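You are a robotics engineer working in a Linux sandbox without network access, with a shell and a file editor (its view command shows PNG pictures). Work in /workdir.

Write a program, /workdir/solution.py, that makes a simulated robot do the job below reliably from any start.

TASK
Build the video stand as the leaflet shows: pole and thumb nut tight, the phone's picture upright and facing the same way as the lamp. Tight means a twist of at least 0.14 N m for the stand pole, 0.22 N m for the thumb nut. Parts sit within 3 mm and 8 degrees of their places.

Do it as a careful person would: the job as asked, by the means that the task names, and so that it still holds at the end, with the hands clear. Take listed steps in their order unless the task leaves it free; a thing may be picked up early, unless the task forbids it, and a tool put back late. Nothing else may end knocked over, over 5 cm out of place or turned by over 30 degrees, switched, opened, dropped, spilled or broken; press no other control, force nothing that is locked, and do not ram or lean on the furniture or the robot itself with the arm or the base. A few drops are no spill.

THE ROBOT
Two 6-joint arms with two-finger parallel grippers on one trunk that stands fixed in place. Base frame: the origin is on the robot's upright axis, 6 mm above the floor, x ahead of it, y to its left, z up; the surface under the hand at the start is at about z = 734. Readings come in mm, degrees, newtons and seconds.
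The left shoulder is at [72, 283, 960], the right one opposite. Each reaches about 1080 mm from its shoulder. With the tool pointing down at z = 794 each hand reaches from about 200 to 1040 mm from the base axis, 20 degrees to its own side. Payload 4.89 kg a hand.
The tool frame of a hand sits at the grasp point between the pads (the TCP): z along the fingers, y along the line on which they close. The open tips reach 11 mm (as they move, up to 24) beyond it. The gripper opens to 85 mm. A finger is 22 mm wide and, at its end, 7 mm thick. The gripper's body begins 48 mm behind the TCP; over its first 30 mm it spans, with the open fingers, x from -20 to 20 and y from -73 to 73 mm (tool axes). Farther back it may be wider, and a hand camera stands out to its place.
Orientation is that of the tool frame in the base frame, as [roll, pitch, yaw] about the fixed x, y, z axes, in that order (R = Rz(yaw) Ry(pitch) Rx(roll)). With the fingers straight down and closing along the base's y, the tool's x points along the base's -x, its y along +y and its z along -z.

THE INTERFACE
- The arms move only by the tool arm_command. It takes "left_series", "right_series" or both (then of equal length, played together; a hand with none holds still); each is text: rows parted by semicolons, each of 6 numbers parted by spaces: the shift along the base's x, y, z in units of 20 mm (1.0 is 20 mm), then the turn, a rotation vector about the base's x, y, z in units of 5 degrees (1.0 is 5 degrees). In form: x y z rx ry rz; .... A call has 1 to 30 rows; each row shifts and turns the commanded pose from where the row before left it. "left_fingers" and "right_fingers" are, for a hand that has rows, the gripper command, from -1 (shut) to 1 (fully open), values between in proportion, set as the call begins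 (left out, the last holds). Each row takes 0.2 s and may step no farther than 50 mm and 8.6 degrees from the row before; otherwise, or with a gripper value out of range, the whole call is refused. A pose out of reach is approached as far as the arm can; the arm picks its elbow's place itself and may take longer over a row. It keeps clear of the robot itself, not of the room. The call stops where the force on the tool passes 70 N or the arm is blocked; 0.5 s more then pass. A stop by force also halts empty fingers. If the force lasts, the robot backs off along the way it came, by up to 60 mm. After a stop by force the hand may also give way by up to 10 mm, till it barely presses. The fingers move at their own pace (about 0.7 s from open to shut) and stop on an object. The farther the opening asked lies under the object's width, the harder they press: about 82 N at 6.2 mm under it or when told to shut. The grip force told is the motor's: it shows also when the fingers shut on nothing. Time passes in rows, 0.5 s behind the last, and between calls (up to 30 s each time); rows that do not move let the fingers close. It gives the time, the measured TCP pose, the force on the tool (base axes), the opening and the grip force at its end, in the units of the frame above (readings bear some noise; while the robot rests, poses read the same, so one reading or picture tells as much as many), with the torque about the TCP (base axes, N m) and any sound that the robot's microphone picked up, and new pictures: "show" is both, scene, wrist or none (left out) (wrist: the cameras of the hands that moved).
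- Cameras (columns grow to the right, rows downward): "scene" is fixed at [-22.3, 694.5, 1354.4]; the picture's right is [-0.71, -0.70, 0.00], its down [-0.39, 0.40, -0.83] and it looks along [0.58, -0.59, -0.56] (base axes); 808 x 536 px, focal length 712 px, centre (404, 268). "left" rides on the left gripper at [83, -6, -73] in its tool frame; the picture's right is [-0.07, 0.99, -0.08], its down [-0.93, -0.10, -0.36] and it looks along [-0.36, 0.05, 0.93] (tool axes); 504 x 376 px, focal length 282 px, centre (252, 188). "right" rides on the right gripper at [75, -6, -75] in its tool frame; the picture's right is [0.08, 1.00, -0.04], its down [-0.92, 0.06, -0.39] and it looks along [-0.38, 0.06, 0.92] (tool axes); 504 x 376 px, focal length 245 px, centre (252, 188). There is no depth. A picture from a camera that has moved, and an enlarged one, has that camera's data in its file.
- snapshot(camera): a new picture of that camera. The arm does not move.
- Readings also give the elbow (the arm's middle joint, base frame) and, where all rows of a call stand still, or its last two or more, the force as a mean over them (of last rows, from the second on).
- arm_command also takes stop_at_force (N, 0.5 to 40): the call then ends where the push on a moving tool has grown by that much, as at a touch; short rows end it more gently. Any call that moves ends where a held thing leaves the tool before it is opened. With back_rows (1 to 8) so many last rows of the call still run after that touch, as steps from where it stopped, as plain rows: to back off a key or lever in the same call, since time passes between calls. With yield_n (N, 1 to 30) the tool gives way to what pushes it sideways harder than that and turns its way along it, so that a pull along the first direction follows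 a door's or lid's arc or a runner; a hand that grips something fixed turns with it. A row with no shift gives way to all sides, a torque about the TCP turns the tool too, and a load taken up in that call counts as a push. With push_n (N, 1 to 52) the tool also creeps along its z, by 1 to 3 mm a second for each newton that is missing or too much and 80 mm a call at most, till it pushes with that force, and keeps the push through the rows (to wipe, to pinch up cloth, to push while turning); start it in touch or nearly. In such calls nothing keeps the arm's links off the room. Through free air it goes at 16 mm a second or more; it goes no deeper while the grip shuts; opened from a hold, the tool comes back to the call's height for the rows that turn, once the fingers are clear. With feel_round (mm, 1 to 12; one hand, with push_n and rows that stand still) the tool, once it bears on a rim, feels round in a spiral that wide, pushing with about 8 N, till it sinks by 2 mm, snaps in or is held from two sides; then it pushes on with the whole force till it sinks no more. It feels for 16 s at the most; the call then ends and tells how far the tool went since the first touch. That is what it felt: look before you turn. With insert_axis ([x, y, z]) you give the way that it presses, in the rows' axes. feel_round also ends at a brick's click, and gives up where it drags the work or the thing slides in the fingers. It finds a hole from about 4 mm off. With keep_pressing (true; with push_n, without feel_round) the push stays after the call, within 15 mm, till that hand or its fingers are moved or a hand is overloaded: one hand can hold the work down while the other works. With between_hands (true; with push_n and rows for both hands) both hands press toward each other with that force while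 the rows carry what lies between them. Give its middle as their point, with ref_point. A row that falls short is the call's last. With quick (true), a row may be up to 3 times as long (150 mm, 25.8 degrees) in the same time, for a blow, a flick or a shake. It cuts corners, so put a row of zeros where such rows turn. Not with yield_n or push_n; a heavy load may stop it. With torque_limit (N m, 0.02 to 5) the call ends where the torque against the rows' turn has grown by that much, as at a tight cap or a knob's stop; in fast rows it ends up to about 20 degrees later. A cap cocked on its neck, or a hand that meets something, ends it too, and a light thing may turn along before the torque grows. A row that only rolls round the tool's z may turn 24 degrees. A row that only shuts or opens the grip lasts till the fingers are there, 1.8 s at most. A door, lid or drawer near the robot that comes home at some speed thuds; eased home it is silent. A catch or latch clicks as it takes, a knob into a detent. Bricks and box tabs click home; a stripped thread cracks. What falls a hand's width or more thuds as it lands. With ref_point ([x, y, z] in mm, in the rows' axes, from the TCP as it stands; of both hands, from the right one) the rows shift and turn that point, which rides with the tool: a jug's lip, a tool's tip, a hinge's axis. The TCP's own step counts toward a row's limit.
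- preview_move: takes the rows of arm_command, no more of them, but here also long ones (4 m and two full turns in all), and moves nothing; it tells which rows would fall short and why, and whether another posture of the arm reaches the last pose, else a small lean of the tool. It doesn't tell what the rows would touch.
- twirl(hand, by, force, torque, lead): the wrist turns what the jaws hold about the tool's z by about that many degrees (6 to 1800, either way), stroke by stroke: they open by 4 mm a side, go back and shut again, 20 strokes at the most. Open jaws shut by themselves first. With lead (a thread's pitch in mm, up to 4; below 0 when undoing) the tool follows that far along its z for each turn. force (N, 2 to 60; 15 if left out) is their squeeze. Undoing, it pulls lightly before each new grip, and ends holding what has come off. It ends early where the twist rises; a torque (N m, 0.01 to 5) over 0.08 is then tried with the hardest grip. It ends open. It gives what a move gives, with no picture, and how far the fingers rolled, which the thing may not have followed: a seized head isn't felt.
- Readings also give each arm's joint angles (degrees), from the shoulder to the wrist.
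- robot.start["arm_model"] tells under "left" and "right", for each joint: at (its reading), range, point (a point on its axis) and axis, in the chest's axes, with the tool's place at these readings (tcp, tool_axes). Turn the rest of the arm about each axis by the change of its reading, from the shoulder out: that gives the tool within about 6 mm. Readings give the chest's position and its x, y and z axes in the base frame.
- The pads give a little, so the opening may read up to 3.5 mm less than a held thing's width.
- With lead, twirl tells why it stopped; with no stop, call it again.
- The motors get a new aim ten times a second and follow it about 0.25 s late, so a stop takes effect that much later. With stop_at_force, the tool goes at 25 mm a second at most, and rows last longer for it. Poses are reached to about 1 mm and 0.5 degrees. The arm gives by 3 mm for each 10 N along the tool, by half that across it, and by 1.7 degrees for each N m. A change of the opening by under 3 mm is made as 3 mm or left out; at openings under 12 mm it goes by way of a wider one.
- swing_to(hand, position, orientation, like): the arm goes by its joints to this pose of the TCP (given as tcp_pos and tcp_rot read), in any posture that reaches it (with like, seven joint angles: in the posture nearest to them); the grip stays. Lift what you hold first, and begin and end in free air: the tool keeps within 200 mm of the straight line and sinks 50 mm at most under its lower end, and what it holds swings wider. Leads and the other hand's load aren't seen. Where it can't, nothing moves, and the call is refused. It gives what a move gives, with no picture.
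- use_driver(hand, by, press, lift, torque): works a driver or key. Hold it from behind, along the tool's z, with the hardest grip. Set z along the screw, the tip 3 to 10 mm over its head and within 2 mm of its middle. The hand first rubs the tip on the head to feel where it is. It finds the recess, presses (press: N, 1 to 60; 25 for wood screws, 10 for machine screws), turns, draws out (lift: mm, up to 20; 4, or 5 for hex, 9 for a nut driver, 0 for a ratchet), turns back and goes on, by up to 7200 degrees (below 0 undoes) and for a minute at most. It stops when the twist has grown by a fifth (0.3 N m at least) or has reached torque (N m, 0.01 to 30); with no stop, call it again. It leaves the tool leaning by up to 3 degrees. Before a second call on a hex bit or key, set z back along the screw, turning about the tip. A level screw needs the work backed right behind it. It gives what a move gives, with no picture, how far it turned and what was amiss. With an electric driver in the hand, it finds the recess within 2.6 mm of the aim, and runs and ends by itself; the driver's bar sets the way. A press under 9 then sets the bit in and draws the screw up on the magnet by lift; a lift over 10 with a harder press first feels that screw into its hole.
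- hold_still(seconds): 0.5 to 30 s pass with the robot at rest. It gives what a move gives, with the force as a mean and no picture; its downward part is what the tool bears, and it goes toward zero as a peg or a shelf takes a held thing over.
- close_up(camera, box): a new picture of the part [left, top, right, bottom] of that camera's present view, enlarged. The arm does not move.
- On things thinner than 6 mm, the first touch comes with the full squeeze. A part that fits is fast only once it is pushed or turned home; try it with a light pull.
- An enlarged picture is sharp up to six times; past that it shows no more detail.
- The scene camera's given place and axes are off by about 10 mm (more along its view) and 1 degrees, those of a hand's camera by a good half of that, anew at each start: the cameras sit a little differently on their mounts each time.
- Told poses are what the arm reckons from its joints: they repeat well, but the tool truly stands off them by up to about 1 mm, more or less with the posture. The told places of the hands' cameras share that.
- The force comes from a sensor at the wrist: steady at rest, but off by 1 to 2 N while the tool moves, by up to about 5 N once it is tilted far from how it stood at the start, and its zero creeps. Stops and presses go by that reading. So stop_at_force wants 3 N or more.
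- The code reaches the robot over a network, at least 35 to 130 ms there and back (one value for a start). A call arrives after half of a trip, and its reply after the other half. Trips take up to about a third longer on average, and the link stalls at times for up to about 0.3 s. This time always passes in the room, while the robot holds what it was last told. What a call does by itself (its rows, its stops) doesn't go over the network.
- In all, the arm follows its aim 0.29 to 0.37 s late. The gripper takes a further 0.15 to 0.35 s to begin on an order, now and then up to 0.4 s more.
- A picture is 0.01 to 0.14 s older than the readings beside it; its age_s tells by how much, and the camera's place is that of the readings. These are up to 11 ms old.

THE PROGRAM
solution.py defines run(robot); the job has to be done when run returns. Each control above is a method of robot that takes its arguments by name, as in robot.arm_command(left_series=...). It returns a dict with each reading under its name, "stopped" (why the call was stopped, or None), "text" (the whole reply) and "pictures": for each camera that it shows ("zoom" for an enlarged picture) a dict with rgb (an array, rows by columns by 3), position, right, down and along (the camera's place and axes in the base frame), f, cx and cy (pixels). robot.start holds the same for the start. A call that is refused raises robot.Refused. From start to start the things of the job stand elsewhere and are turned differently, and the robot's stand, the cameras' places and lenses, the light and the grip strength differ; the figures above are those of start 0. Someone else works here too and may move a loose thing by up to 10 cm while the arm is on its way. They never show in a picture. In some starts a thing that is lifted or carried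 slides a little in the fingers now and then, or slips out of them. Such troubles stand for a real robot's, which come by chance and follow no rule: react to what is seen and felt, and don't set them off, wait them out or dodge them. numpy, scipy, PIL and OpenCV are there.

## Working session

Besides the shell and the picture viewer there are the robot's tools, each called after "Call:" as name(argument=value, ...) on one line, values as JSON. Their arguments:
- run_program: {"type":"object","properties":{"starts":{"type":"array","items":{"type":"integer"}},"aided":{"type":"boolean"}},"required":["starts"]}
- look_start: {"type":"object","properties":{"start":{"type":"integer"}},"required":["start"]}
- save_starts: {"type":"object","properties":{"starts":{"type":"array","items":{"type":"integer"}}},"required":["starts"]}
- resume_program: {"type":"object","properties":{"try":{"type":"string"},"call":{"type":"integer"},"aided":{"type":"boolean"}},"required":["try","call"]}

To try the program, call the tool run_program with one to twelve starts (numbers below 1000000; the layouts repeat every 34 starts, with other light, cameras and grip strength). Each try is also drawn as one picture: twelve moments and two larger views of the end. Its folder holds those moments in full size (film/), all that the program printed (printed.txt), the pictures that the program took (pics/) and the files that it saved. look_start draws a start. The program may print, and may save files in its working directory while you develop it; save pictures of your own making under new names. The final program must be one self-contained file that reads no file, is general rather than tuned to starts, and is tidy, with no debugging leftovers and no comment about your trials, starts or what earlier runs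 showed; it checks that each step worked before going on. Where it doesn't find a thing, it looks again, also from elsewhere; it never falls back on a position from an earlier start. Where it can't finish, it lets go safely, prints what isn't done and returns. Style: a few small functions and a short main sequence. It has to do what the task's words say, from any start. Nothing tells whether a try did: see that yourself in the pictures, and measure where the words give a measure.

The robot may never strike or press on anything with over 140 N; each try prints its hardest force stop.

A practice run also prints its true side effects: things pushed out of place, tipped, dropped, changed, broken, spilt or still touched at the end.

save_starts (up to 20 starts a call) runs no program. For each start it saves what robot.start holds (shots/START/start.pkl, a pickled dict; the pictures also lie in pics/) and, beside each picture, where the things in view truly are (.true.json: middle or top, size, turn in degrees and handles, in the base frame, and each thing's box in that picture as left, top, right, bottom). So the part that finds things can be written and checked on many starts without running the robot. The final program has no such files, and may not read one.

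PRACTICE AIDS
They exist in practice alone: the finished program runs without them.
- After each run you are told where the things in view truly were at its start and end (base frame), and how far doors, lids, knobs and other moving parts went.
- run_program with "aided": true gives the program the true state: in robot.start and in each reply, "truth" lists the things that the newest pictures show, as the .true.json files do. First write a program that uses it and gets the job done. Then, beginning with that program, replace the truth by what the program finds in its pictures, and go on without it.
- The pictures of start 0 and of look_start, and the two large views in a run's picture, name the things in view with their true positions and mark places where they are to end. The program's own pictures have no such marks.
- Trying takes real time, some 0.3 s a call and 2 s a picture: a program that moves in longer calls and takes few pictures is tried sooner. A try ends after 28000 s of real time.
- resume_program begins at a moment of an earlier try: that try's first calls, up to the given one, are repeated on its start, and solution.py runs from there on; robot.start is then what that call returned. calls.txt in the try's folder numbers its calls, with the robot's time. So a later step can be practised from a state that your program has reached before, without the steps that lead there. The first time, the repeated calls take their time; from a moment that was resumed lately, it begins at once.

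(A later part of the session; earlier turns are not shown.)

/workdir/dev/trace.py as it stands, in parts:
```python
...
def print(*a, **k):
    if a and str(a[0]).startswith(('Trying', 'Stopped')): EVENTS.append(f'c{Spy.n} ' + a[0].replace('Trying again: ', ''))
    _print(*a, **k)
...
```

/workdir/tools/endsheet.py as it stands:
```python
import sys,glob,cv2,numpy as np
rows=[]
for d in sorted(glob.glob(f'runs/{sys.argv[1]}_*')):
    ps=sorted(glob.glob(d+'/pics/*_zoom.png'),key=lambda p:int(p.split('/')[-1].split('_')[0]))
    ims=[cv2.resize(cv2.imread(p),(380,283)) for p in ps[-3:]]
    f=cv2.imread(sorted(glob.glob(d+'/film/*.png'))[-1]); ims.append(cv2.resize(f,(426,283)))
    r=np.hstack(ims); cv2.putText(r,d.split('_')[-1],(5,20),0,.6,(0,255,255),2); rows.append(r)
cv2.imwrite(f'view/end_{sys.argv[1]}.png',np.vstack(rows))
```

View /workdir/view/end_077.png

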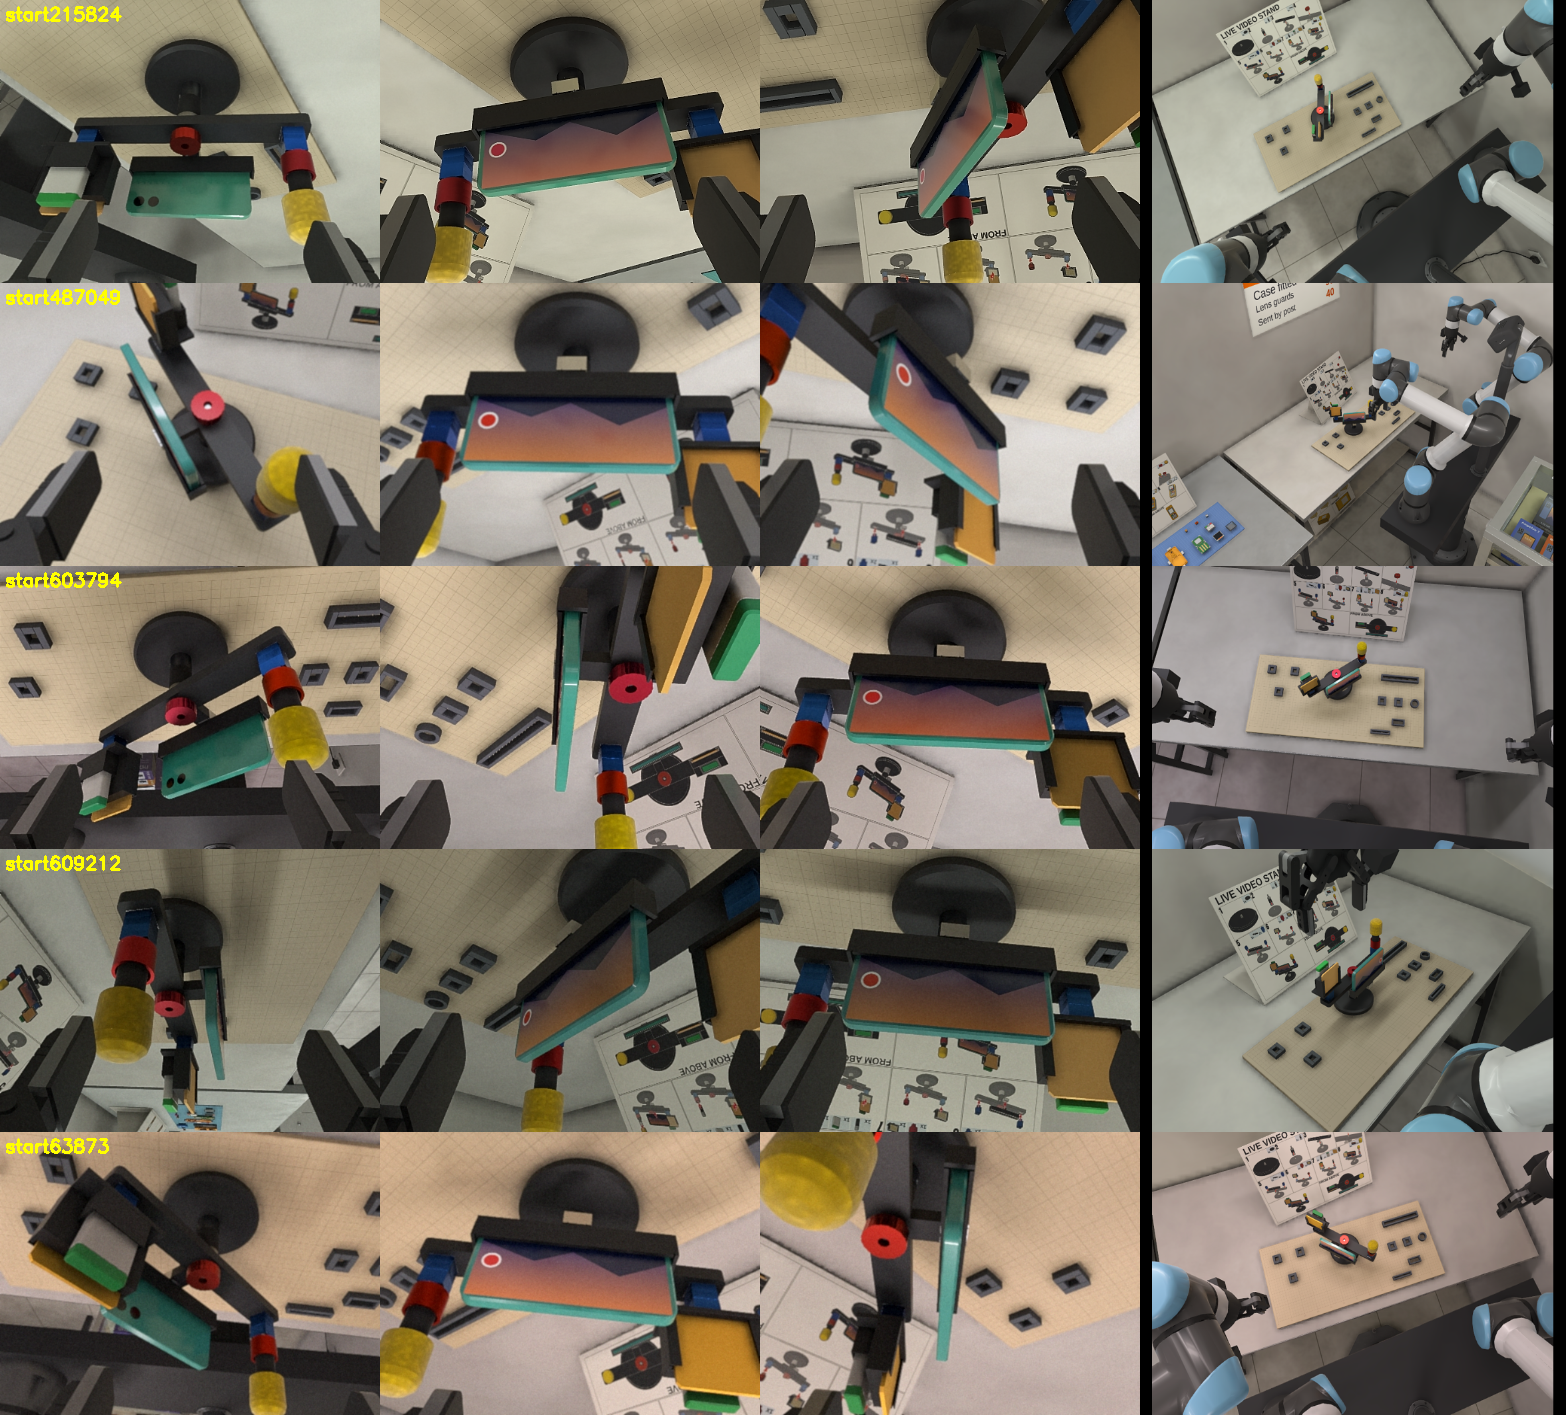

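Call:
run_program(starts=[155738,569316,245957,1172,527081])

```text
start 155738: the program ran to its end; ended at 1646 s after 755 calls; force stops 0; side effects: none; picture: runs/078_start155738/film.png
truly, at the start (base frame, mm): stand foot middle [490.0, 49.0, 763.0], turned -5.0 degrees; cross bar middle [335.0, 17.0, 756.0], turned 91.0 degrees; riser middle [332.0, 187.0, 769.0], turned -80.0 degrees; riser middle [339.0, -365.0, 758.0], turned -38.0 degrees; phone cradle middle [388.0, 307.0, 765.0], turned -86.0 degrees; demo phone middle [531.0, -219.0, 781.0], turned 90.0 degrees; video lamp middle [561.0, 297.0, 779.0], turned 59.0 degrees; amber diffuser middle [333.0, -156.0, 778.0], turned -90.0 degrees; lamp battery middle [632.0, -11.0, 766.0], turned -20.0 degrees; microphone holder middle [389.0, -364.0, 755.0], turned 18.0 degrees; microphone middle [516.0, -347.0, 770.0], turned -19.0 degrees; windscreen middle [438.0, -85.0, 768.0]; stand pole middle [638.0, 154.0, 751.0], turned -129.0 degrees; thumb nut middle [327.0, 233.0, 758.0], turned -22.0 degrees; beige work board middle [440.0, 8.0, 751.0], turned -90.0 degrees; video stand leaflet middle [799.0, 36.0, 871.0], turned -90.0 degrees
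truly, at the end (base frame, mm): stand foot middle [491.0, 49.0, 763.0], turned 10.0 degrees; cross bar middle [473.0, 41.0, 831.0], turned -66.0 degrees; riser middle [450.0, 143.0, 845.0], turned -66.0 degrees; riser middle [533.0, -44.0, 845.0], turned 24.0 degrees; phone cradle middle [449.0, 30.0, 841.0], turned -66.0 degrees; demo phone middle [449.0, 30.0, 874.0], turned -66.0 degrees; video lamp middle [454.0, 144.0, 882.0], turned -65.0 degrees; amber diffuser middle [443.0, 139.0, 896.0], turned -66.0 degrees; lamp battery middle [463.0, 148.0, 897.0], turned -65.0 degrees; microphone holder middle [533.0, -44.0, 870.0], turned 24.0 degrees; microphone middle [533.0, -43.0, 901.0], turned -19.0 degrees; windscreen middle [533.0, -43.0, 926.0]; stand pole middle [491.0, 49.0, 807.0], turned 5.0 degrees; thumb nut middle [491.0, 49.0, 844.0], turned 179.0 degrees
The stand pole is in its place.
The cross bar is in its place.
The thumb nut is in its place.
The lamp's riser is in its place.
The microphone's riser is in its place.
The phone cradle is in its place.
The microphone holder is in its place.
The video lamp is in its place.
The microphone is in its place.
The amber diffuser is in its place.
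The lamp battery is in its place.
The windscreen is in its place.
The demo phone is in its place.
The amber diffuser is in its place.
The lamp battery is in its place.
The windscreen is in its place.
The demo phone is in its place.
The video stand is built.

start 569316: the program ran to its end; ended at 1672 s after 829 calls; force stops 0; side effects: none; picture: runs/078_start569316/film.png
truly, at the start (base frame, mm): stand foot middle [529.0, 131.0, 761.0], turned -87.0 degrees; cross bar middle [426.0, 77.0, 754.0], turned -73.0 degrees; riser middle [665.0, 3.0, 755.0], turned 154.0 degrees; riser middle [542.0, 241.0, 767.0], turned -101.0 degrees; phone cradle middle [407.0, 279.0, 763.0], turned 112.0 degrees; demo phone middle [620.0, -96.0, 778.0], turned 102.0 degrees; video lamp middle [608.0, 345.0, 765.0], turned -162.0 degrees; amber diffuser middle [423.0, -78.0, 774.0], turned -78.0 degrees; lamp battery middle [509.0, -104.0, 775.0], turned -55.0 degrees; microphone holder middle [716.0, -80.0, 753.0], turned 124.0 degrees; microphone middle [565.0, -246.0, 767.0], turned -48.0 degrees; windscreen middle [524.0, -149.0, 765.0]; stand pole middle [452.0, 513.0, 749.0], turned -49.0 degrees; thumb nut middle [628.0, 161.0, 747.0], turned 65.0 degrees; beige work board middle [489.0, 95.0, 749.0], turned -78.0 degrees; video stand leaflet middle [848.0, 204.0, 870.0], turned -82.0 degrees
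truly, at the end (base frame, mm): stand foot middle [530.0, 131.0, 761.0], turned -74.0 degrees; cross bar middle [512.0, 126.0, 825.0], turned -72.0 degrees; riser middle [500.0, 224.0, 838.0], turned -162.0 degrees; riser middle [560.0, 39.0, 838.0], turned -72.0 degrees; phone cradle middle [488.0, 118.0, 835.0], turned 108.0 degrees; demo phone middle [488.0, 119.0, 866.0], turned -72.0 degrees; video lamp middle [504.0, 226.0, 874.0], turned -73.0 degrees; amber diffuser middle [493.0, 222.0, 887.0], turned -73.0 degrees; lamp battery middle [514.0, 228.0, 888.0], turned -73.0 degrees; microphone holder middle [561.0, 39.0, 863.0], turned 109.0 degrees; microphone middle [561.0, 39.0, 892.0], turned -37.0 degrees; windscreen middle [561.0, 39.0, 915.0]; stand pole middle [530.0, 131.0, 802.0], turned -22.0 degrees; thumb nut middle [530.0, 131.0, 838.0], turned 52.0 degrees
Trying again: the left hand found no way to its goal.
The stand pole is in its place.
Trying again: the cross bar is no longer where it was.
The cross bar is in its place.
The thumb nut is in its place.
The lamp's riser is in its place.
The microphone's riser is in its place.
The phone cradle is in its place.
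The microphone holder is in its place.
The video lamp is in its place.
The microphone is in its place.
The amber diffuser is in its place.
The lamp battery is in its place.
The windscreen is in its place.
The demo phone is in its place.
The amber diffuser is in its place.
The lamp battery is in its place.
The windscreen is in its place.
The demo phone is in its place.
The video stand is built.

start 245957: the program ran to its end; ended at 1825 s after 860 calls; force stops 0; side effects: none; picture: runs/078_start245957/film.png
truly, at the start (base frame, mm): stand foot middle [527.0, -48.0, 761.0], turned -105.0 degrees; cross bar middle [403.0, -5.0, 753.0], turned 75.0 degrees; riser middle [478.0, 258.0, 766.0], turned 10.0 degrees; riser middle [655.0, -199.0, 755.0], turned -52.0 degrees; phone cradle middle [725.0, 183.0, 752.0], turned -3.0 degrees; demo phone middle [513.0, -265.0, 778.0], turned 75.0 degrees; video lamp middle [690.0, -67.0, 756.0], turned -156.0 degrees; amber diffuser middle [340.0, -155.0, 774.0], turned -105.0 degrees; lamp battery middle [308.0, -158.0, 775.0], turned -9.0 degrees; microphone holder middle [606.0, -290.0, 749.0], turned -118.0 degrees; microphone middle [458.0, -325.0, 778.0], turned -168.0 degrees; windscreen middle [530.0, -156.0, 765.0]; stand pole middle [454.0, 133.0, 760.0], turned -19.0 degrees; thumb nut middle [434.0, 261.0, 755.0], turned -11.0 degrees; beige work board middle [483.0, -27.0, 748.0], turned -105.0 degrees
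truly, at the end (base frame, mm): stand foot middle [528.0, -49.0, 761.0], turned -100.0 degrees; cross bar middle [518.0, -32.0, 827.0], turned -149.0 degrees; riser middle [441.0, -100.0, 841.0], turned 31.0 degrees; riser middle [614.0, 2.0, 841.0], turned -57.0 degrees; phone cradle middle [504.0, -10.0, 837.0], turned 31.0 degrees; demo phone middle [505.0, -10.0, 870.0], turned -149.0 degrees; video lamp middle [617.0, -2.0, 878.0], turned -150.0 degrees; amber diffuser middle [611.0, 9.0, 892.0], turned -150.0 degrees; lamp battery middle [622.0, -10.0, 892.0], turned 30.0 degrees; microphone holder middle [441.0, -101.0, 866.0], turned -58.0 degrees; microphone middle [441.0, -101.0, 897.0], turned -169.0 degrees; windscreen middle [441.0, -101.0, 921.0]; stand pole middle [528.0, -49.0, 803.0], turned 99.0 degrees; thumb nut middle [528.0, -49.0, 840.0], turned -23.0 degrees
The stand pole is in its place.
The cross bar is in its place.
The thumb nut is in its place.
The lamp's riser is in its place.
The microphone's riser is in its place.
The phone cradle is in its place.
The microphone holder is in its place.
The video lamp is in its place.
The microphone is in its place.
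The amber diffuser is in its place.
The lamp battery is in its place.
The windscreen is in its place.
The demo phone is in its place.
The amber diffuser is in its place.
The lamp battery is in its place.
The windscreen is in its place.
The demo phone is in its place.
The video stand is built.

start 1172: the program ran to its end; ended at 1761 s after 830 calls; force stops 0; side effects: none; picture: runs/078_start1172/film.png
truly, at the start (base frame, mm): stand foot middle [470.0, 27.0, 772.0], turned -163.0 degrees; cross bar middle [348.0, 78.0, 764.0], turned 102.0 degrees; riser middle [283.0, 441.0, 756.0], turned -93.0 degrees; riser middle [476.0, -148.0, 778.0], turned 76.0 degrees; phone cradle middle [588.0, 203.0, 755.0], turned -96.0 degrees; demo phone middle [517.0, -156.0, 790.0], turned 98.0 degrees; video lamp middle [565.0, 371.0, 777.0], turned -160.0 degrees; amber diffuser middle [328.0, -109.0, 786.0], turned -84.0 degrees; lamp battery middle [560.0, -95.0, 787.0], turned -83.0 degrees; microphone holder middle [326.0, -224.0, 775.0], turned 41.0 degrees; microphone middle [493.0, -317.0, 778.0], turned 56.0 degrees; windscreen middle [401.0, -236.0, 776.0]; stand pole middle [495.0, 153.0, 771.0], turned 39.0 degrees; thumb nut middle [237.0, 185.0, 754.0], turned -30.0 degrees; video stand leaflet middle [754.0, 96.0, 879.0], turned -94.0 degrees; beige work board middle [418.0, 68.0, 759.0], turned -84.0 degrees
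truly, at the end (base frame, mm): stand foot middle [468.0, 27.0, 772.0], turned -165.0 degrees; cross bar middle [464.0, 48.0, 840.0], turned -168.0 degrees; riser middle [570.0, 49.0, 855.0], turned 102.0 degrees; riser middle [366.0, 5.0, 855.0], turned 102.0 degrees; phone cradle middle [458.0, 73.0, 851.0], turned -168.0 degrees; demo phone middle [458.0, 73.0, 885.0], turned -168.0 degrees; video lamp middle [571.0, 45.0, 893.0], turned -168.0 degrees; amber diffuser middle [569.0, 57.0, 908.0], turned -168.0 degrees; lamp battery middle [574.0, 35.0, 908.0], turned 12.0 degrees; microphone holder middle [366.0, 5.0, 881.0], turned 13.0 degrees; microphone middle [366.0, 4.0, 913.0], turned 55.0 degrees; windscreen middle [366.0, 4.0, 938.0]; stand pole middle [468.0, 27.0, 816.0], turned 8.0 degrees; thumb nut middle [468.0, 27.0, 854.0], turned -123.0 degrees
Trying again: the stand pole slipped out of the fingers.
The stand pole is in its place.
The cross bar is in its place.
The thumb nut is in its place.
Trying again: the left hand found no way to its goal.
The lamp's riser is in its place.
The microphone's riser is in its place.
The phone cradle is in its place.
The microphone holder is in its place.
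The video lamp is in its place.
The microphone is in its place.
The amber diffuser is in its place.
The lamp battery is in its place.
The windscreen is in its place.
The demo phone is in its place.
The amber diffuser is in its place.
The lamp battery is in its place.
The windscreen is in its place.
The demo phone is in its place.
The video stand is built.

start 527081: the program ran to its end; ended at 1810 s after 871 calls; force stops 0; side effects: none; picture: runs/078_start527081/film.png
truly, at the start (base frame, mm): stand foot middle [557.0, -3.0, 767.0], turned -72.0 degrees; cross bar middle [432.0, -3.0, 760.0], turned 84.0 degrees; riser middle [655.0, -40.0, 773.0], turned 52.0 degrees; riser middle [565.0, -92.0, 773.0], turned 116.0 degrees; phone cradle middle [554.0, 124.0, 769.0], turned 43.0 degrees; demo phone middle [625.0, -215.0, 785.0], turned 92.0 degrees; video lamp middle [408.0, 237.0, 783.0], turned -45.0 degrees; amber diffuser middle [428.0, -160.0, 781.0], turned -88.0 degrees; lamp battery middle [618.0, -118.0, 782.0], turned -92.0 degrees; microphone holder middle [352.0, -67.0, 759.0], turned 104.0 degrees; microphone middle [596.0, -340.0, 774.0], turned -170.0 degrees; windscreen middle [712.0, -106.0, 760.0]; stand pole middle [708.0, 190.0, 755.0], turned 66.0 degrees; thumb nut middle [418.0, 162.0, 762.0], turned -60.0 degrees; beige work board middle [526.0, 5.0, 755.0], turned -88.0 degrees; video stand leaflet middle [856.0, 15.0, 875.0], turned -86.0 degrees
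truly, at the end (base frame, mm): stand foot middle [557.0, -3.0, 767.0], turned -68.0 degrees; cross bar middle [551.0, 16.0, 834.0], turned -162.0 degrees; riser middle [653.0, 28.0, 848.0], turned 108.0 degrees; riser middle [462.0, -35.0, 848.0], turned -72.0 degrees; phone cradle middle [543.0, 40.0, 844.0], turned 18.0 degrees; demo phone middle [544.0, 40.0, 877.0], turned -162.0 degrees; video lamp middle [655.0, 24.0, 885.0], turned -162.0 degrees; amber diffuser middle [651.0, 36.0, 899.0], turned -162.0 degrees; lamp battery middle [658.0, 14.0, 899.0], turned 18.0 degrees; microphone holder middle [462.0, -35.0, 873.0], turned 108.0 degrees; microphone middle [461.0, -35.0, 904.0], turned -174.0 degrees; windscreen middle [461.0, -36.0, 928.0]; stand pole middle [557.0, -3.0, 810.0], turned 72.0 degrees; thumb nut middle [557.0, -3.0, 847.0], turned -69.0 degrees
The stand pole is in its place.
The cross bar is in its place.
The thumb nut is in its place.
The lamp's riser is in its place.
Trying again: the microphone's riser is not fast in its place.
The microphone's riser is in its place.
The phone cradle is in its place.
The microphone holder is in its place.
The video lamp is in its place.
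The microphone is in its place.
The amber diffuser is in its place.
Trying again: the lamp battery and its place don't look as they should.
The lamp battery is in its place.
The windscreen is in its place.
The demo phone is in its place.
The amber diffuser is in its place.
The lamp battery is in its place.
The windscreen is in its place.
The demo phone is in its place.
The video stand is built.
```

```bash
cd /workdir; python tools/endsheet.py 078; head -c 1500 runs/078_start1172/calls.txt; grep -n -i "twirl" runs/078_start1172/calls.txt | head; cmp solution.py runs/078_start1172/solution.py && echo same
```

```text
1 2.2 s arm_command
2 3.2 s hold_still
3 3.3 s close_up
4 3.4 s close_up
5 3.5 s close_up
6 3.6 s close_up
7 5.3 s arm_command
8 6.4 s hold_still
9 6.5 s close_up
10 6.5 s close_up
11 6.6 s close_up
12 6.7 s close_up
13 10.3 s arm_command
14 13.2 s arm_command
15 14.3 s hold_still
16 14.4 s close_up
17 14.5 s close_up
18 14.5 s close_up
19 14.6 s close_up
20 18.1 s arm_command
21 19.2 s hold_still
22 19.3 s close_up
23 19.4 s close_up
24 19.4 s close_up
25 19.5 s close_up
26 23.8 s arm_command
27 24.9 s hold_still
28 25.0 s close_up
29 25.1 s close_up
30 25.1 s close_up
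31 25.2 s close_up
32 29.3 s arm_command
33 30.4 s hold_still
34 30.5 s close_up
35 30.6 s close_up
36 30.6 s close_up
37 30.7 s close_up
38 34.8 s arm_command
39 37.1 s arm_command
40 38.2 s hold_still
41 38.3 s close_up
42 38.4 s close_up
43 38.4 s close_up
44 38.5 s close_up
45 42.0 s arm_command
46 43.1 s hold_still
47 43.2 s close_up
48 43.2 s close_up
49 43.3 s close_up
50 43.4 s close_up
51 47.1 s arm_command
52 48.2 s hold_still
53 48.3 s close_up
54 48.3 s close_up
55 48.4 s close_up
56 48.5 s close_up
57 55.3 s arm_command
58 57.9 s arm_command
59 59.0 s hold_still
60 59.1 s close_up
61 59.1 s close_up
62 59.2 s close_up
63 59.3 s close_up
64 92.7 s arm_command
65 96.1 s arm_command
66 97.1 s hold_still
67 97.2 s close_up
68 101.0 s arm_command
69 102.0 s hold_still
70 102.1 s close_up
71 106.1 s arm_command
72 107.1 s hold_still
73 107.2 s close_up
74 111.0 s arm_command
75 112.0 s hold_still
76 112192:192 388.6 s twirl
193:193 448.0 s twirl
308:308 713.9 s twirl
309:309 789.2 s twirl
same
```

View /workdir/view/end_078.png

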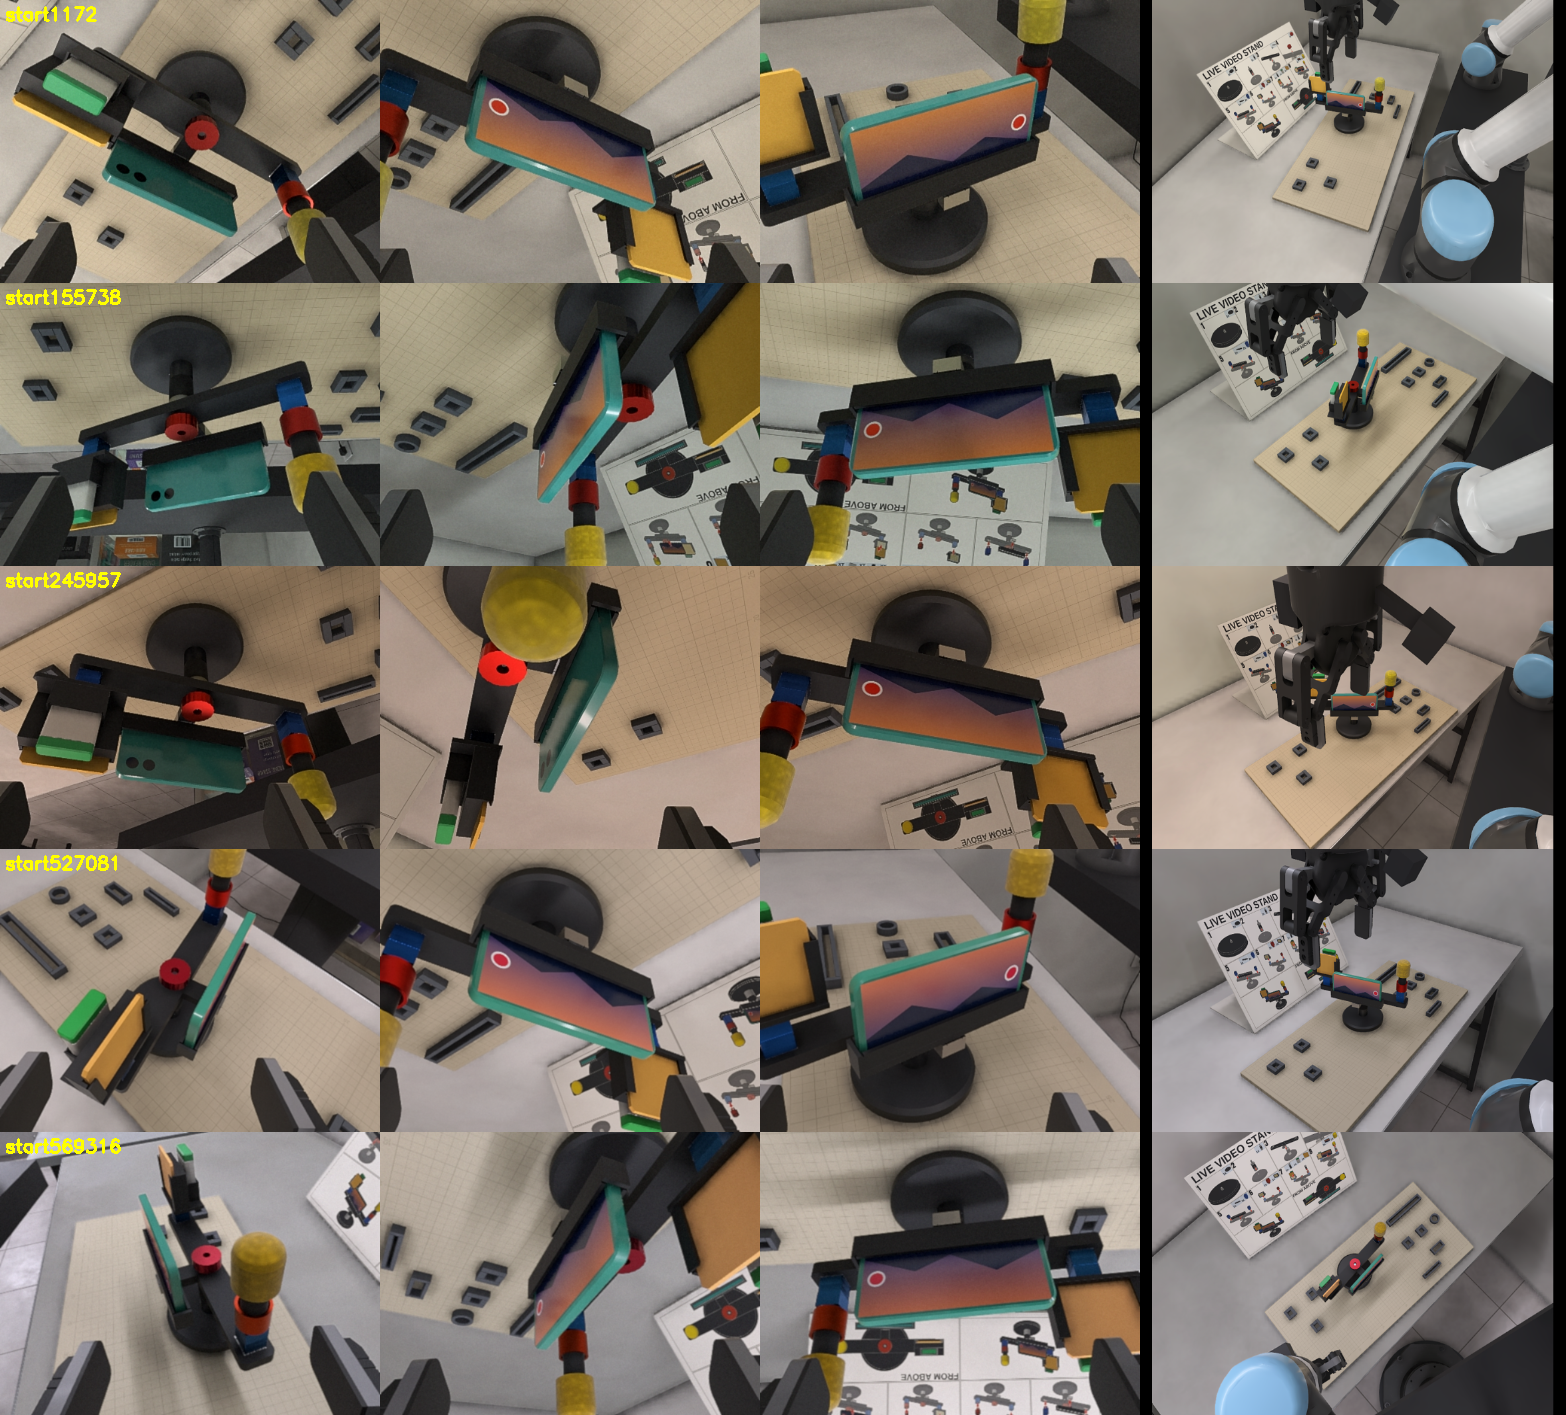

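```bash
cd /workdir && cat > /tmp/chk.py <<'E'
import numpy as np
# foot, bar, lamp riser, mic riser, cradle, phone, lamp, diffuser, battery, holder, mic, windscreen, pole, nut ; bar turn
D={
603794:([(596,80,774),(581,69,838),(537,158,852),(657,3,852),(561,53,848),(561,53,880),(540,161,888),(531,153,901),(548,167,902),(657,3,876),(657,3,906),(657,3,929),(596,80,815),(596,80,851)],-52),
215824:([(652,21,758),(641,6,822),(573,78,835),(732,-35,835),(627,-15,832),(626,-15,863),(576,81,871),(569,71,884),(582,89,885),(732,-35,859),(732,-34,889),(732,-34,912),(652,21,799),(652,21,835)],-35),
63873:([(512,41,774),(498,56,842),(589,110,856),(435,-29,856),(480,76,852),(480,76,886),(592,107,894),(584,116,908),(599,99,909),(435,-29,882),(435,-29,913),(435,-29,939),(512,41,818),(512,41,856)],-138),
487049:([(677,107,767),(662,122,837),(751,182,851),(603,33,851),(643,141,847),(643,141,881),(754,179,889),(745,188,904),(762,172,904),(603,33,877),(603,33,909),(603,33,934),(677,107,812),(677,107,851)],-135),
609212:([(535,118,760),(515,114,827),(515,218,841),(556,17,842),(489,108,838),(489,109,871),(519,219,879),(507,216,893),(529,221,894),(556,17,867),(556,17,898),(556,17,923),(535,118,803),(535,118,841)],-79),
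155738:([(491,49,763),(473,41,831),(450,143,845),(533,-44,845),(449,30,841),(449,30,874),(454,144,882),(443,139,896),(463,148,897),(533,-44,870),(533,-43,901),(533,-43,926),(491,49,807),(491,49,844)],-66),
569316:([(530,131,761),(512,126,825),(500,224,838),(560,39,838),(488,118,835),(488,119,866),(504,226,874),(493,222,887),(514,228,888),(561,39,863),(561,39,892),(561,39,915),(530,131,802),(530,131,838)],-72),
245957:([(528,-49,761),(518,-32,827),(614,2,841),(441,-100,841),(504,-10,837),(505,-10,870),(617,-2,878),(611,9,892),(622,-10,892),(441,-101,866),(441,-101,897),(441,-101,921),(528,-49,803),(528,-49,840)],-149),
1172:([(468,27,772),(464,48,840),(570,49,855),(366,5,855),(458,73,851),(458,73,885),(571,45,893),(569,57,908),(574,35,908),(366,5,881),(366,4,913),(366,4,938),(468,27,816),(468,27,854)],-168),
527081:([(557,-3,767),(551,16,834),(653,28,848),(462,-35,848),(543,40,844),(544,40,877),(655,24,885),(651,36,899),(658,14,899),(462,-35,873),(461,-35,904),(461,-36,928),(557,-3,810),(557,-3,847)],-162)}
N="foot bar lriser mriser cradle phone lamp diffuser battery holder mic windscreen pole nut".split()
L=[]
for s,(P,t) in D.items():
    P=np.array(P,float); P-=P[0]; d=P[3]-P[2]; k=np.linalg.norm(d)/210; a=np.arctan2(d[1],d[0])
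    R=np.array([[np.cos(a),np.sin(a),0],[-np.sin(a),np.cos(a),0],[0,0,1]]); L.append(P@R.T/k)
L=np.array(L); M=np.median(L,0)
for n,m,e in zip(N,M,np.linalg.norm(L-M,axis=2).max(0)): print(f"{n:11s}",m.round(1),"max dev %.1f"%e)
E
python /tmp/chk.py; cat src/a_geometry.py src/c_arm.py
```

```text
foot        [0. 0. 0.] max dev 0.0
bar         [ -0.2 -20.7  69. ] max dev 1.2
lriser      [-104.9    0.4   83.5] max dev 1.1
mriser      [105.1   0.4  83.6] max dev 1.1
cradle      [  0.2 -47.4  79.8] max dev 1.0
phone       [-1.000e-01 -4.740e+01  1.137e+02] max dev 1.7
lamp        [-105.1    4.9  122. ] max dev 1.5
diffuser    [-105.2   -7.9  136.3] max dev 1.7
battery     [-105.1   15.2  137.1] max dev 1.5
holder      [105.1   0.6 109.7] max dev 1.1
mic         [105.2   0.8 141.5] max dev 1.6
windscreen  [105.2   1.  167. ] max dev 1.5
pole        [ 0.   0.  44.3] max dev 0.9
nut         [ 0.  0. 83.] max dev 1.0
"""Builds the live video stand in the order of its leaflet.

The hand cameras find each part by matching a model of it to their pictures. Grips and paths are chosen for their
clearance, a part is measured again in the hand above its seat, and every step is checked by camera or by force.
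Lengths are in mm, angles in degrees and forces in N; a pose is a 4 x 4 matrix, in the base frame unless said.
"""
from contextlib import suppress
from copy import copy
from dataclasses import dataclass, replace
from functools import cached_property, lru_cache, partial
from itertools import islice, pairwise, product

import cv2
import numpy as np
from numpy.linalg import inv, norm
from scipy import ndimage
from scipy.spatial import ConvexHull, KDTree
from scipy.spatial.distance import cdist
from scipy.spatial.transform import Rotation


class Setback(Exception):
    """A step did not go as planned."""


# ---------------------------------------------------------------- geometry

X, Y, Z = np.eye(3)


def pose(shift=(0, 0, 0), turn=(0, 0, 0)):
    matrix = np.eye(4)
    matrix[:3, :3] = cv2.Rodrigues(np.radians(turn))[0]
    matrix[:3, 3] = shift
    return matrix


def put(frame, points):
    return points @ frame[:3, :3].T + frame[:3, 3]


def unit(vectors):
    return vectors / (norm(vectors, axis=-1, keepdims=True) + 1e-12)


def turn_between(start, end):
    """The rotation vector that turns one pose into the other."""
    return Rotation.from_matrix(end[:3, :3] @ start[:3, :3].T).as_rotvec(degrees=True)


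def angle_between(a, b):
    return np.degrees(np.arccos(np.clip(unit(a) @ unit(b), -1, 1)))


def alike(a, b, distance, angle):
    return norm(a[:3, 3] - b[:3, 3]) < distance and norm(turn_between(a, b)) < angle


def heading(frame):
    return np.degrees(np.arctan2(frame[1, 0], frame[0, 0]))


def turned(frame, turn, pivot):
    return pose(pivot, turn) @ pose(-pivot) @ frame


def line(start, end, step=45):
    """Poses on the straight way to the end, each within one row of the one before."""
    shift, turn = end[:3, 3] - start[:3, 3], turn_between(start, end)
    count = int(max(norm(shift) / step, norm(turn) / 8)) + 1
    return [pose(shift * t) @ turned(start, turn * t, start[:3, 3]) for t in np.arange(1, count + 1) / count]


def in_rows(stations):
    """A path through the stations in as few rows as the arm takes."""
    kept = [stations[0]]
    for here, after in pairwise(stations[1:]):
        if len(line(kept[-1], after)) > 2:
            kept.append(here)
    return [tool for a, b in pairwise(kept + stations[-1:]) for tool in line(a, b)]


def best_first(scored):
    return sorted(scored, key=lambda item: -item[0])


def first_of(results):
    return next(filter(None, results), None)


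def extent(points):
    return norm(np.ptp(points, axis=0))


def thinned(items, most):
    return items if len(items) <= most else items[np.linspace(0, len(items) - 1, most).astype(int)]


def box(x, y, z, at=(0, 0)):
    """The corners of a box; x and y are half widths or ranges, z is a range."""
    spans = [(-span, span) if np.isscalar(span) else span for span in (x, y, z)]
    return np.array(list(product(*spans)), float) + (*at, 0)


def rod(*rings, at=(0, 0)):
    """The corners of a round body, from rings of (radius, height)."""
    a = np.linspace(0, 2 * np.pi, 4 * int(2.5 * np.sqrt(rings[0][0])), endpoint=False)
    return np.vstack([np.c_[r * np.cos(a), r * np.sin(a), z + 0 * a] for r, z in rings]) + (*at, 0)


def patch(x, y, z, at=(0, 0)):
    return box(x, y, (z - 0.01, z + 0.02), at)


def spot(radius, z, at=(0, 0)):
    return rod((radius, z - 0.01), (radius, z + 0.02), at=at)


class Shape:
    """A body made of convex solids, each given as (colour, corners)."""

    def __init__(self, *solids):
        self.colours = [colour for colour, _ in solids]
        self.hulls = [ConvexHull(corners) for _, corners in solids]
        self.steps = [np.clip(np.ptp(corners, axis=0).max() / 60, 1.5, 6) for _, corners in solids]
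        planes = [np.unique(hull.equations.round(5), axis=0) for hull in self.hulls]
        self.planes = np.vstack(planes)
        self.firsts = np.cumsum([0] + [len(p) for p in planes[:-1]])
        self.corners = np.vstack([corners for _, corners in solids])
        self.middle = (self.corners.min(0) + self.corners.max(0)) / 2
        self.radius = norm(self.corners - self.middle, axis=1).max()

    @cached_property
    def edges(self):
        """Samples along the edges: points, tangents, the normals of the two faces that meet there, and colours."""
        samples = []
        for hull, step, colour in zip(self.hulls, self.steps, self.colours):
            for (face, k), other in np.ndenumerate(hull.neighbors):
                normals = hull.equations[[face, other], :3]
                a, b = hull.points[np.delete(hull.simplices[face], k)]
                if other > face and normals[0] @ normals[1] < 0.9999 and norm(b - a) > 0.3:
                    count = max(1, round(norm(b - a) / step))
                    samples += [(a + (b - a) * (i + 0.5) / count, unit(b - a), *normals, colour) for i in range(count)]
        return [np.array(column) for column in zip(*samples)]

    @cached_property
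    def skin(self):
        """Samples of the outer faces: points, normals and colours."""
        random, samples, colours = np.random.default_rng(0), [], []
        for hull, step, colour in zip(self.hulls, self.steps, self.colours):
            a, b, c = hull.points[hull.simplices.T]
            areas = norm(np.cross(b - a, c - a), axis=1)
            faces = random.choice(len(areas), int(hull.area / step ** 2 / 3), p=areas / areas.sum())
            points = np.einsum("nk,nkj->nj", random.dirichlet((1, 1, 1), len(faces)), hull.points[hull.simplices[faces]])
            samples.append(np.c_[points, hull.equations[faces, :3]])
            colours += [colour] * len(faces)
        points, normals = np.hsplit(np.vstack(samples), 2)
        outer = self.gap(points + 0.005 * normals) > 0
        return points[outer], normals[outer], np.array(colours)[outer]

    @cached_property
    def cloud(self):
        """Evenly spread points that stand for the body in clearance checks."""
        points = np.vstack([self.corners, self.edges[0], self.skin[0]])
        return points[np.unique((points / 3).round(), axis=0, return_index=True)[1]]

    def gap(self, points):
        """How far each point lies outside the body."""
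        heights = self.planes[:, :3] @ points.T + self.planes[:, 3:]
        return np.min([rows.max(0) for rows in np.split(heights, self.firsts[1:])], axis=0)

    def hides(self, points, eye):
        """Whether the body lies between each point and the eye; the eye's own housing does not count."""
        near = points @ self.planes[:, :3].T + self.planes[:, 3]
        drop = near - (self.planes[:, :3] @ eye + self.planes[:, 3]) + 1e-9
        crossing = near / drop
        enters = np.maximum.reduceat(np.where(drop > 0, crossing, 0), self.firsts, axis=1)
        leaves = np.minimum.reduceat(np.where(drop < 0, crossing, 1), self.firsts, axis=1)
        return (enters < np.minimum(leaves, 1 - 25 / norm(points - eye, axis=1, keepdims=True))).any(1)

    def seen_edges(self, eye, most):
        """Points on the edges that show from the eye, the way out across each and, on the outline, the colour within."""
        points, _, left, right, _ = self.edges
        a, b = ((eye - points) * left).sum(1) > 0, ((eye - points) * right).sum(1) > 0
        chosen = thinned(np.flatnonzero((a != b) | (a & ((left * right).sum(1) < 0.6))), most)
        chosen = chosen[~self.hides(points[chosen] + 0.1 * (left[chosen] + right[chosen]), eye)]
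        points, tangents, left, right, colours = (column[chosen] for column in self.edges)
        across = unit(np.cross(tangents, points - eye))
        across *= np.sign((across * (left + right)).sum(1, keepdims=True) + 1e-9)
        return points, across, np.where(self.hides(2 * (points + across) - eye, eye), ANY, colours)

    def seen_skin(self, eye, most):
        """Points and colours of the coloured faces that show from the eye."""
        points, normals, colours = self.skin
        facing = thinned(np.flatnonzero(((unit(eye - points) * normals).sum(1) > 0.3) & (colours != ANY)), most)
        facing = facing[~self.hides(points[facing] + 0.1 * normals[facing], eye)]
        return points[facing], colours[facing]


# ---------------------------------------------------------------- the arms

OPEN = 85
LINK_RADIUS = 62
PARKS = (330, 340, 1180), (330, 390, 1340), (640, 400, 1220)
LOST = "left the tool"      # in the reason for a stop
GIVE = 0.3      # how far the arm gives for each newton along the tool


def tip_reach(opening):
    """How far the finger tips reach beyond the TCP; they swing forward as they shut."""
    return np.sqrt(57 ** 2 - (opening / 2 - 5.2) ** 2) - 32.3


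@lru_cache(maxsize=None)
def hand_shape(*openings):
    """The room that the hand takes, in the tool frame, as its fingers move between these openings."""
    def finger(opening):
        y, z = opening / 2, tip_reach(opening)
        return [np.r_[box(11, (y, y + 7), (z - 38, z - 3)), box(8, (y, y + 7), (z - 38, z))],
                box(8, (y + 7, y + 14), (z - 38, z - 5)),
                np.r_[box(20, (y + 1, y + 18), (z - 52, z - 36)), box(15, (y + 1, y + 34), (z - 58, z - 42)),
                      box(20, (y / 3, 57 + y / 2), (-90, -66))]]
    links = [np.vstack(corners) for corners in zip(*map(finger, openings))]
    body = [box(22, 44, (-100, -46)), rod((42, -310), (42, -96))[::4], box((-58, -30), 22, (-122, -76)),
            box((64, 106), 25, (-122, -74)), box((30, 80), 15, (-130, -102))]
    return Shape(*[(DARK, corners) for corners in links + [link * (1, -1, 1) for link in links] + body])


def camera_pose(picture):
    axes = np.array([picture["right"], picture["down"], picture["along"]]).T
    return pose(picture["position"], Rotation.from_matrix(axes).as_rotvec(degrees=True))


class Arm:
    def __init__(self, robot, side):
        start = robot.start
        self.robot, self.side, self.sign = robot, side, 1 if side == "left" else -1
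        self.model = {key: np.array(value, float) for key, value in start["arm_model"][side].items()}
        self.chest = pose(start["chest position"])
        self.aim = None             # the commanded pose, from which the next rows count
        self.load = None            # the thing in the fingers
        self.hold = None            # its pose in the tool frame
        self.grip = 0               # the opening at which the fingers met it
        self.source = None          # its pose at that time
        self.first_hold = None      # the same in the tool frame
        self.barred = []            # poses that are not to be tried again
        self.read(start)
        self.parks = [pose(np.multiply(place, (1, self.sign, 1)), Y * 180) for place in PARKS]
        self.parked_links = [self.links(joints) for joints in map(self.solve, self.parks) if joints is not None]
        self.mount = inv(self.tool) @ camera_pose(start["pictures"][side])
        self.focal = start["pictures"][side]["f"]
        self.mount_error = np.eye(4)
        self.white = None           # the camera's colour cast

    @property
    def hand(self):
        return hand_shape(round(self.opening))

    @property
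    def busy(self):
        return self.load is not None

    @property
    def eye(self):
        return (self.tool @ self.mount)[:3, 3]

    @property
    def roll(self):
        """The wrist's angle, counted about the tool's z."""
        return self.joints[6] * np.sign(self.model["axis"][6] @ self.model["tool_axes"][2])

    @property
    def bodies(self):
        """The hand and its load, each with its frame on the tool."""
        return [(self.hand, np.eye(4))] + ([(self.load.shape, inv(self.tool) @ self.load.frame)] if self.load else [])

    def read(self, reply):
        position, angles, joints, self.force, self.moment, self.opening = (reply[f"{self.side}_{key}"] for key in (
            "tcp_pos", "tcp_rot", "joint angles", "wrist_force", "moment", "opening"))
        self.tool = pose(position, Rotation.from_euler("xyz", angles, degrees=True).as_rotvec(degrees=True))
        self.joints = np.array(joints)
        if self.aim is None or reply["stopped"] or not self.near(self.aim):
            self.aim = self.tool
        if self.load:
            self.load.pose = self.tool @ self.hold
            if self.opening < max(self.grip - 3.7, 0.4 * self.grip) or LOST in str(reply["stopped"]):
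                lost, self.load = self.load, None
                raise Setback(f"the {lost.name} slipped out of the fingers")
        return reply

    def near(self, goal):
        return alike(self.tool, goal, 4, 2)

    def avoids(self, goal):
        return any(alike(goal, barred, 45, 12) for barred in self.barred)

    def follow(self, poses, opening=None, **options):
        """Runs the tool through these poses, a row each; tells why it was stopped, if it was."""
        if opening is not None:
            options[f"{self.side}_fingers"] = float(np.clip(2 * opening / OPEN - 1, -1, 1))
        for first in range(0, len(poses), 30):
            part = poses[first:first + 30]
            rows = [np.r_[(b[:3, 3] - a[:3, 3]) / 20, turn_between(a, b) / 5] for a, b in zip([self.aim] + part, part)]
            series = "; ".join(" ".join(f"{value:.5f}" for value in row) for row in rows)
            self.aim = part[-1]
            reply = self.read(self.robot.arm_command(**{f"{self.side}_series": series}, **options))
            if self.aim is not part[-1] or "push_n" in options:
                self.aim = self.tool
                break
        return reply["stopped"]

    def move(self, goal, step=45, **options):
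        return self.follow(line(self.aim, goal, step) + [goal], **options)

    def reach(self, goal, **options):
        """Moves to the goal and, unless stopped, takes up what the joints' play leaves of the way."""
        for _ in range(0 if self.move(goal, **options) else 3):
            left = (goal - self.tool)[:3, 3]
            if alike(self.tool, goal, 10, 3) and norm(left * (1, 1, 0.3)) > 0.35:
                self.move(pose(0.8 * left) @ self.aim)

    def fingers(self, opening):
        return self.follow([self.aim], opening)

    def take(self, part, hold):
        self.load, self.hold, self.grip, self.source, self.first_hold = part, hold, self.opening, part.pose, hold

    def ease(self):
        """Takes off what is left of a downward push."""
        self.move(pose(Z * GIVE * self.force[2]) @ self.aim)
        self.aim = self.tool

    def forward(self, joints):
        """The tool's pose, and a point on each joint's axis with that axis."""
        frame, points, axes = self.chest, [], []
        for point, axis, angle in zip(self.model["point"], self.model["axis"], joints - self.model["at"]):
            points.append(put(frame, point))
            axes.append(frame[:3, :3] @ axis)
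            joint = pose(point, axis * angle)
            joint[:3, 3] -= joint[:3, :3] @ point
            frame = frame @ joint
        tool = frame @ pose(self.model["tcp"])
        tool[:3, :3] = tool[:3, :3] @ self.model["tool_axes"].T
        return tool, np.array(points), np.array(axes)

    def solve(self, goal, seed=None):
        """Joint angles that reach the goal in the arm's usual posture, well within their ranges, or None."""
        joints = np.array(self.model["at"] if seed is None else seed)
        for _ in range(25):
            tool, points, axes = self.forward(joints)
            error = np.r_[goal[:3, 3] - tool[:3, 3], 300 * cv2.Rodrigues(goal[:3, :3] @ tool[:3, :3].T)[0][:, 0]]
            if norm(error) < 1:
                if seed is None:
                    joints[6] = (joints[6] + 180) % 360 - 180
                low, high = self.model["range"].T
                within = ((joints > low + 7) & (joints < high - 7)) | (low == high)
                return joints if within.all() and 20 < joints[5] < 160 and joints[3] > 15 else None
            jacobian = np.r_[np.cross(axes, tool[:3, 3] - points).T, 300 * axes.T]
            step = np.degrees(np.linalg.solve(jacobian.T @ jacobian + 10 * np.eye(7), jacobian.T @ error))
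            joints += step * min(1, 30 / np.abs(step).max())
        return None

    def can_yield(self, other, tool, joints):
        """Whether this arm can be parked clear of the other one in that pose."""
        return any(min(other.hand.gap(put(inv(tool), balls)).min(), cdist(other.links(joints), balls).min() - LINK_RADIUS)
                   > LINK_RADIUS + 18 for balls in self.parked_links)

    def links(self, joints):
        """Centres of balls that cover the arm from the shoulder to the wrist."""
        _, points, axes = self.forward(joints)
        shoulder, elbow, wrist, knuckle = points[[1, 3, 4, 5]]
        beside = elbow + axes[1] * ((shoulder - elbow) @ axes[1])
        chain = [shoulder, beside, elbow, wrist, knuckle, points[6] + axes[6] * ((knuckle - points[6]) @ axes[6])]
        return np.vstack([np.linspace(a, b, int(norm(b - a) / 45) + 2) for a, b in zip(chain, chain[1:])])
```

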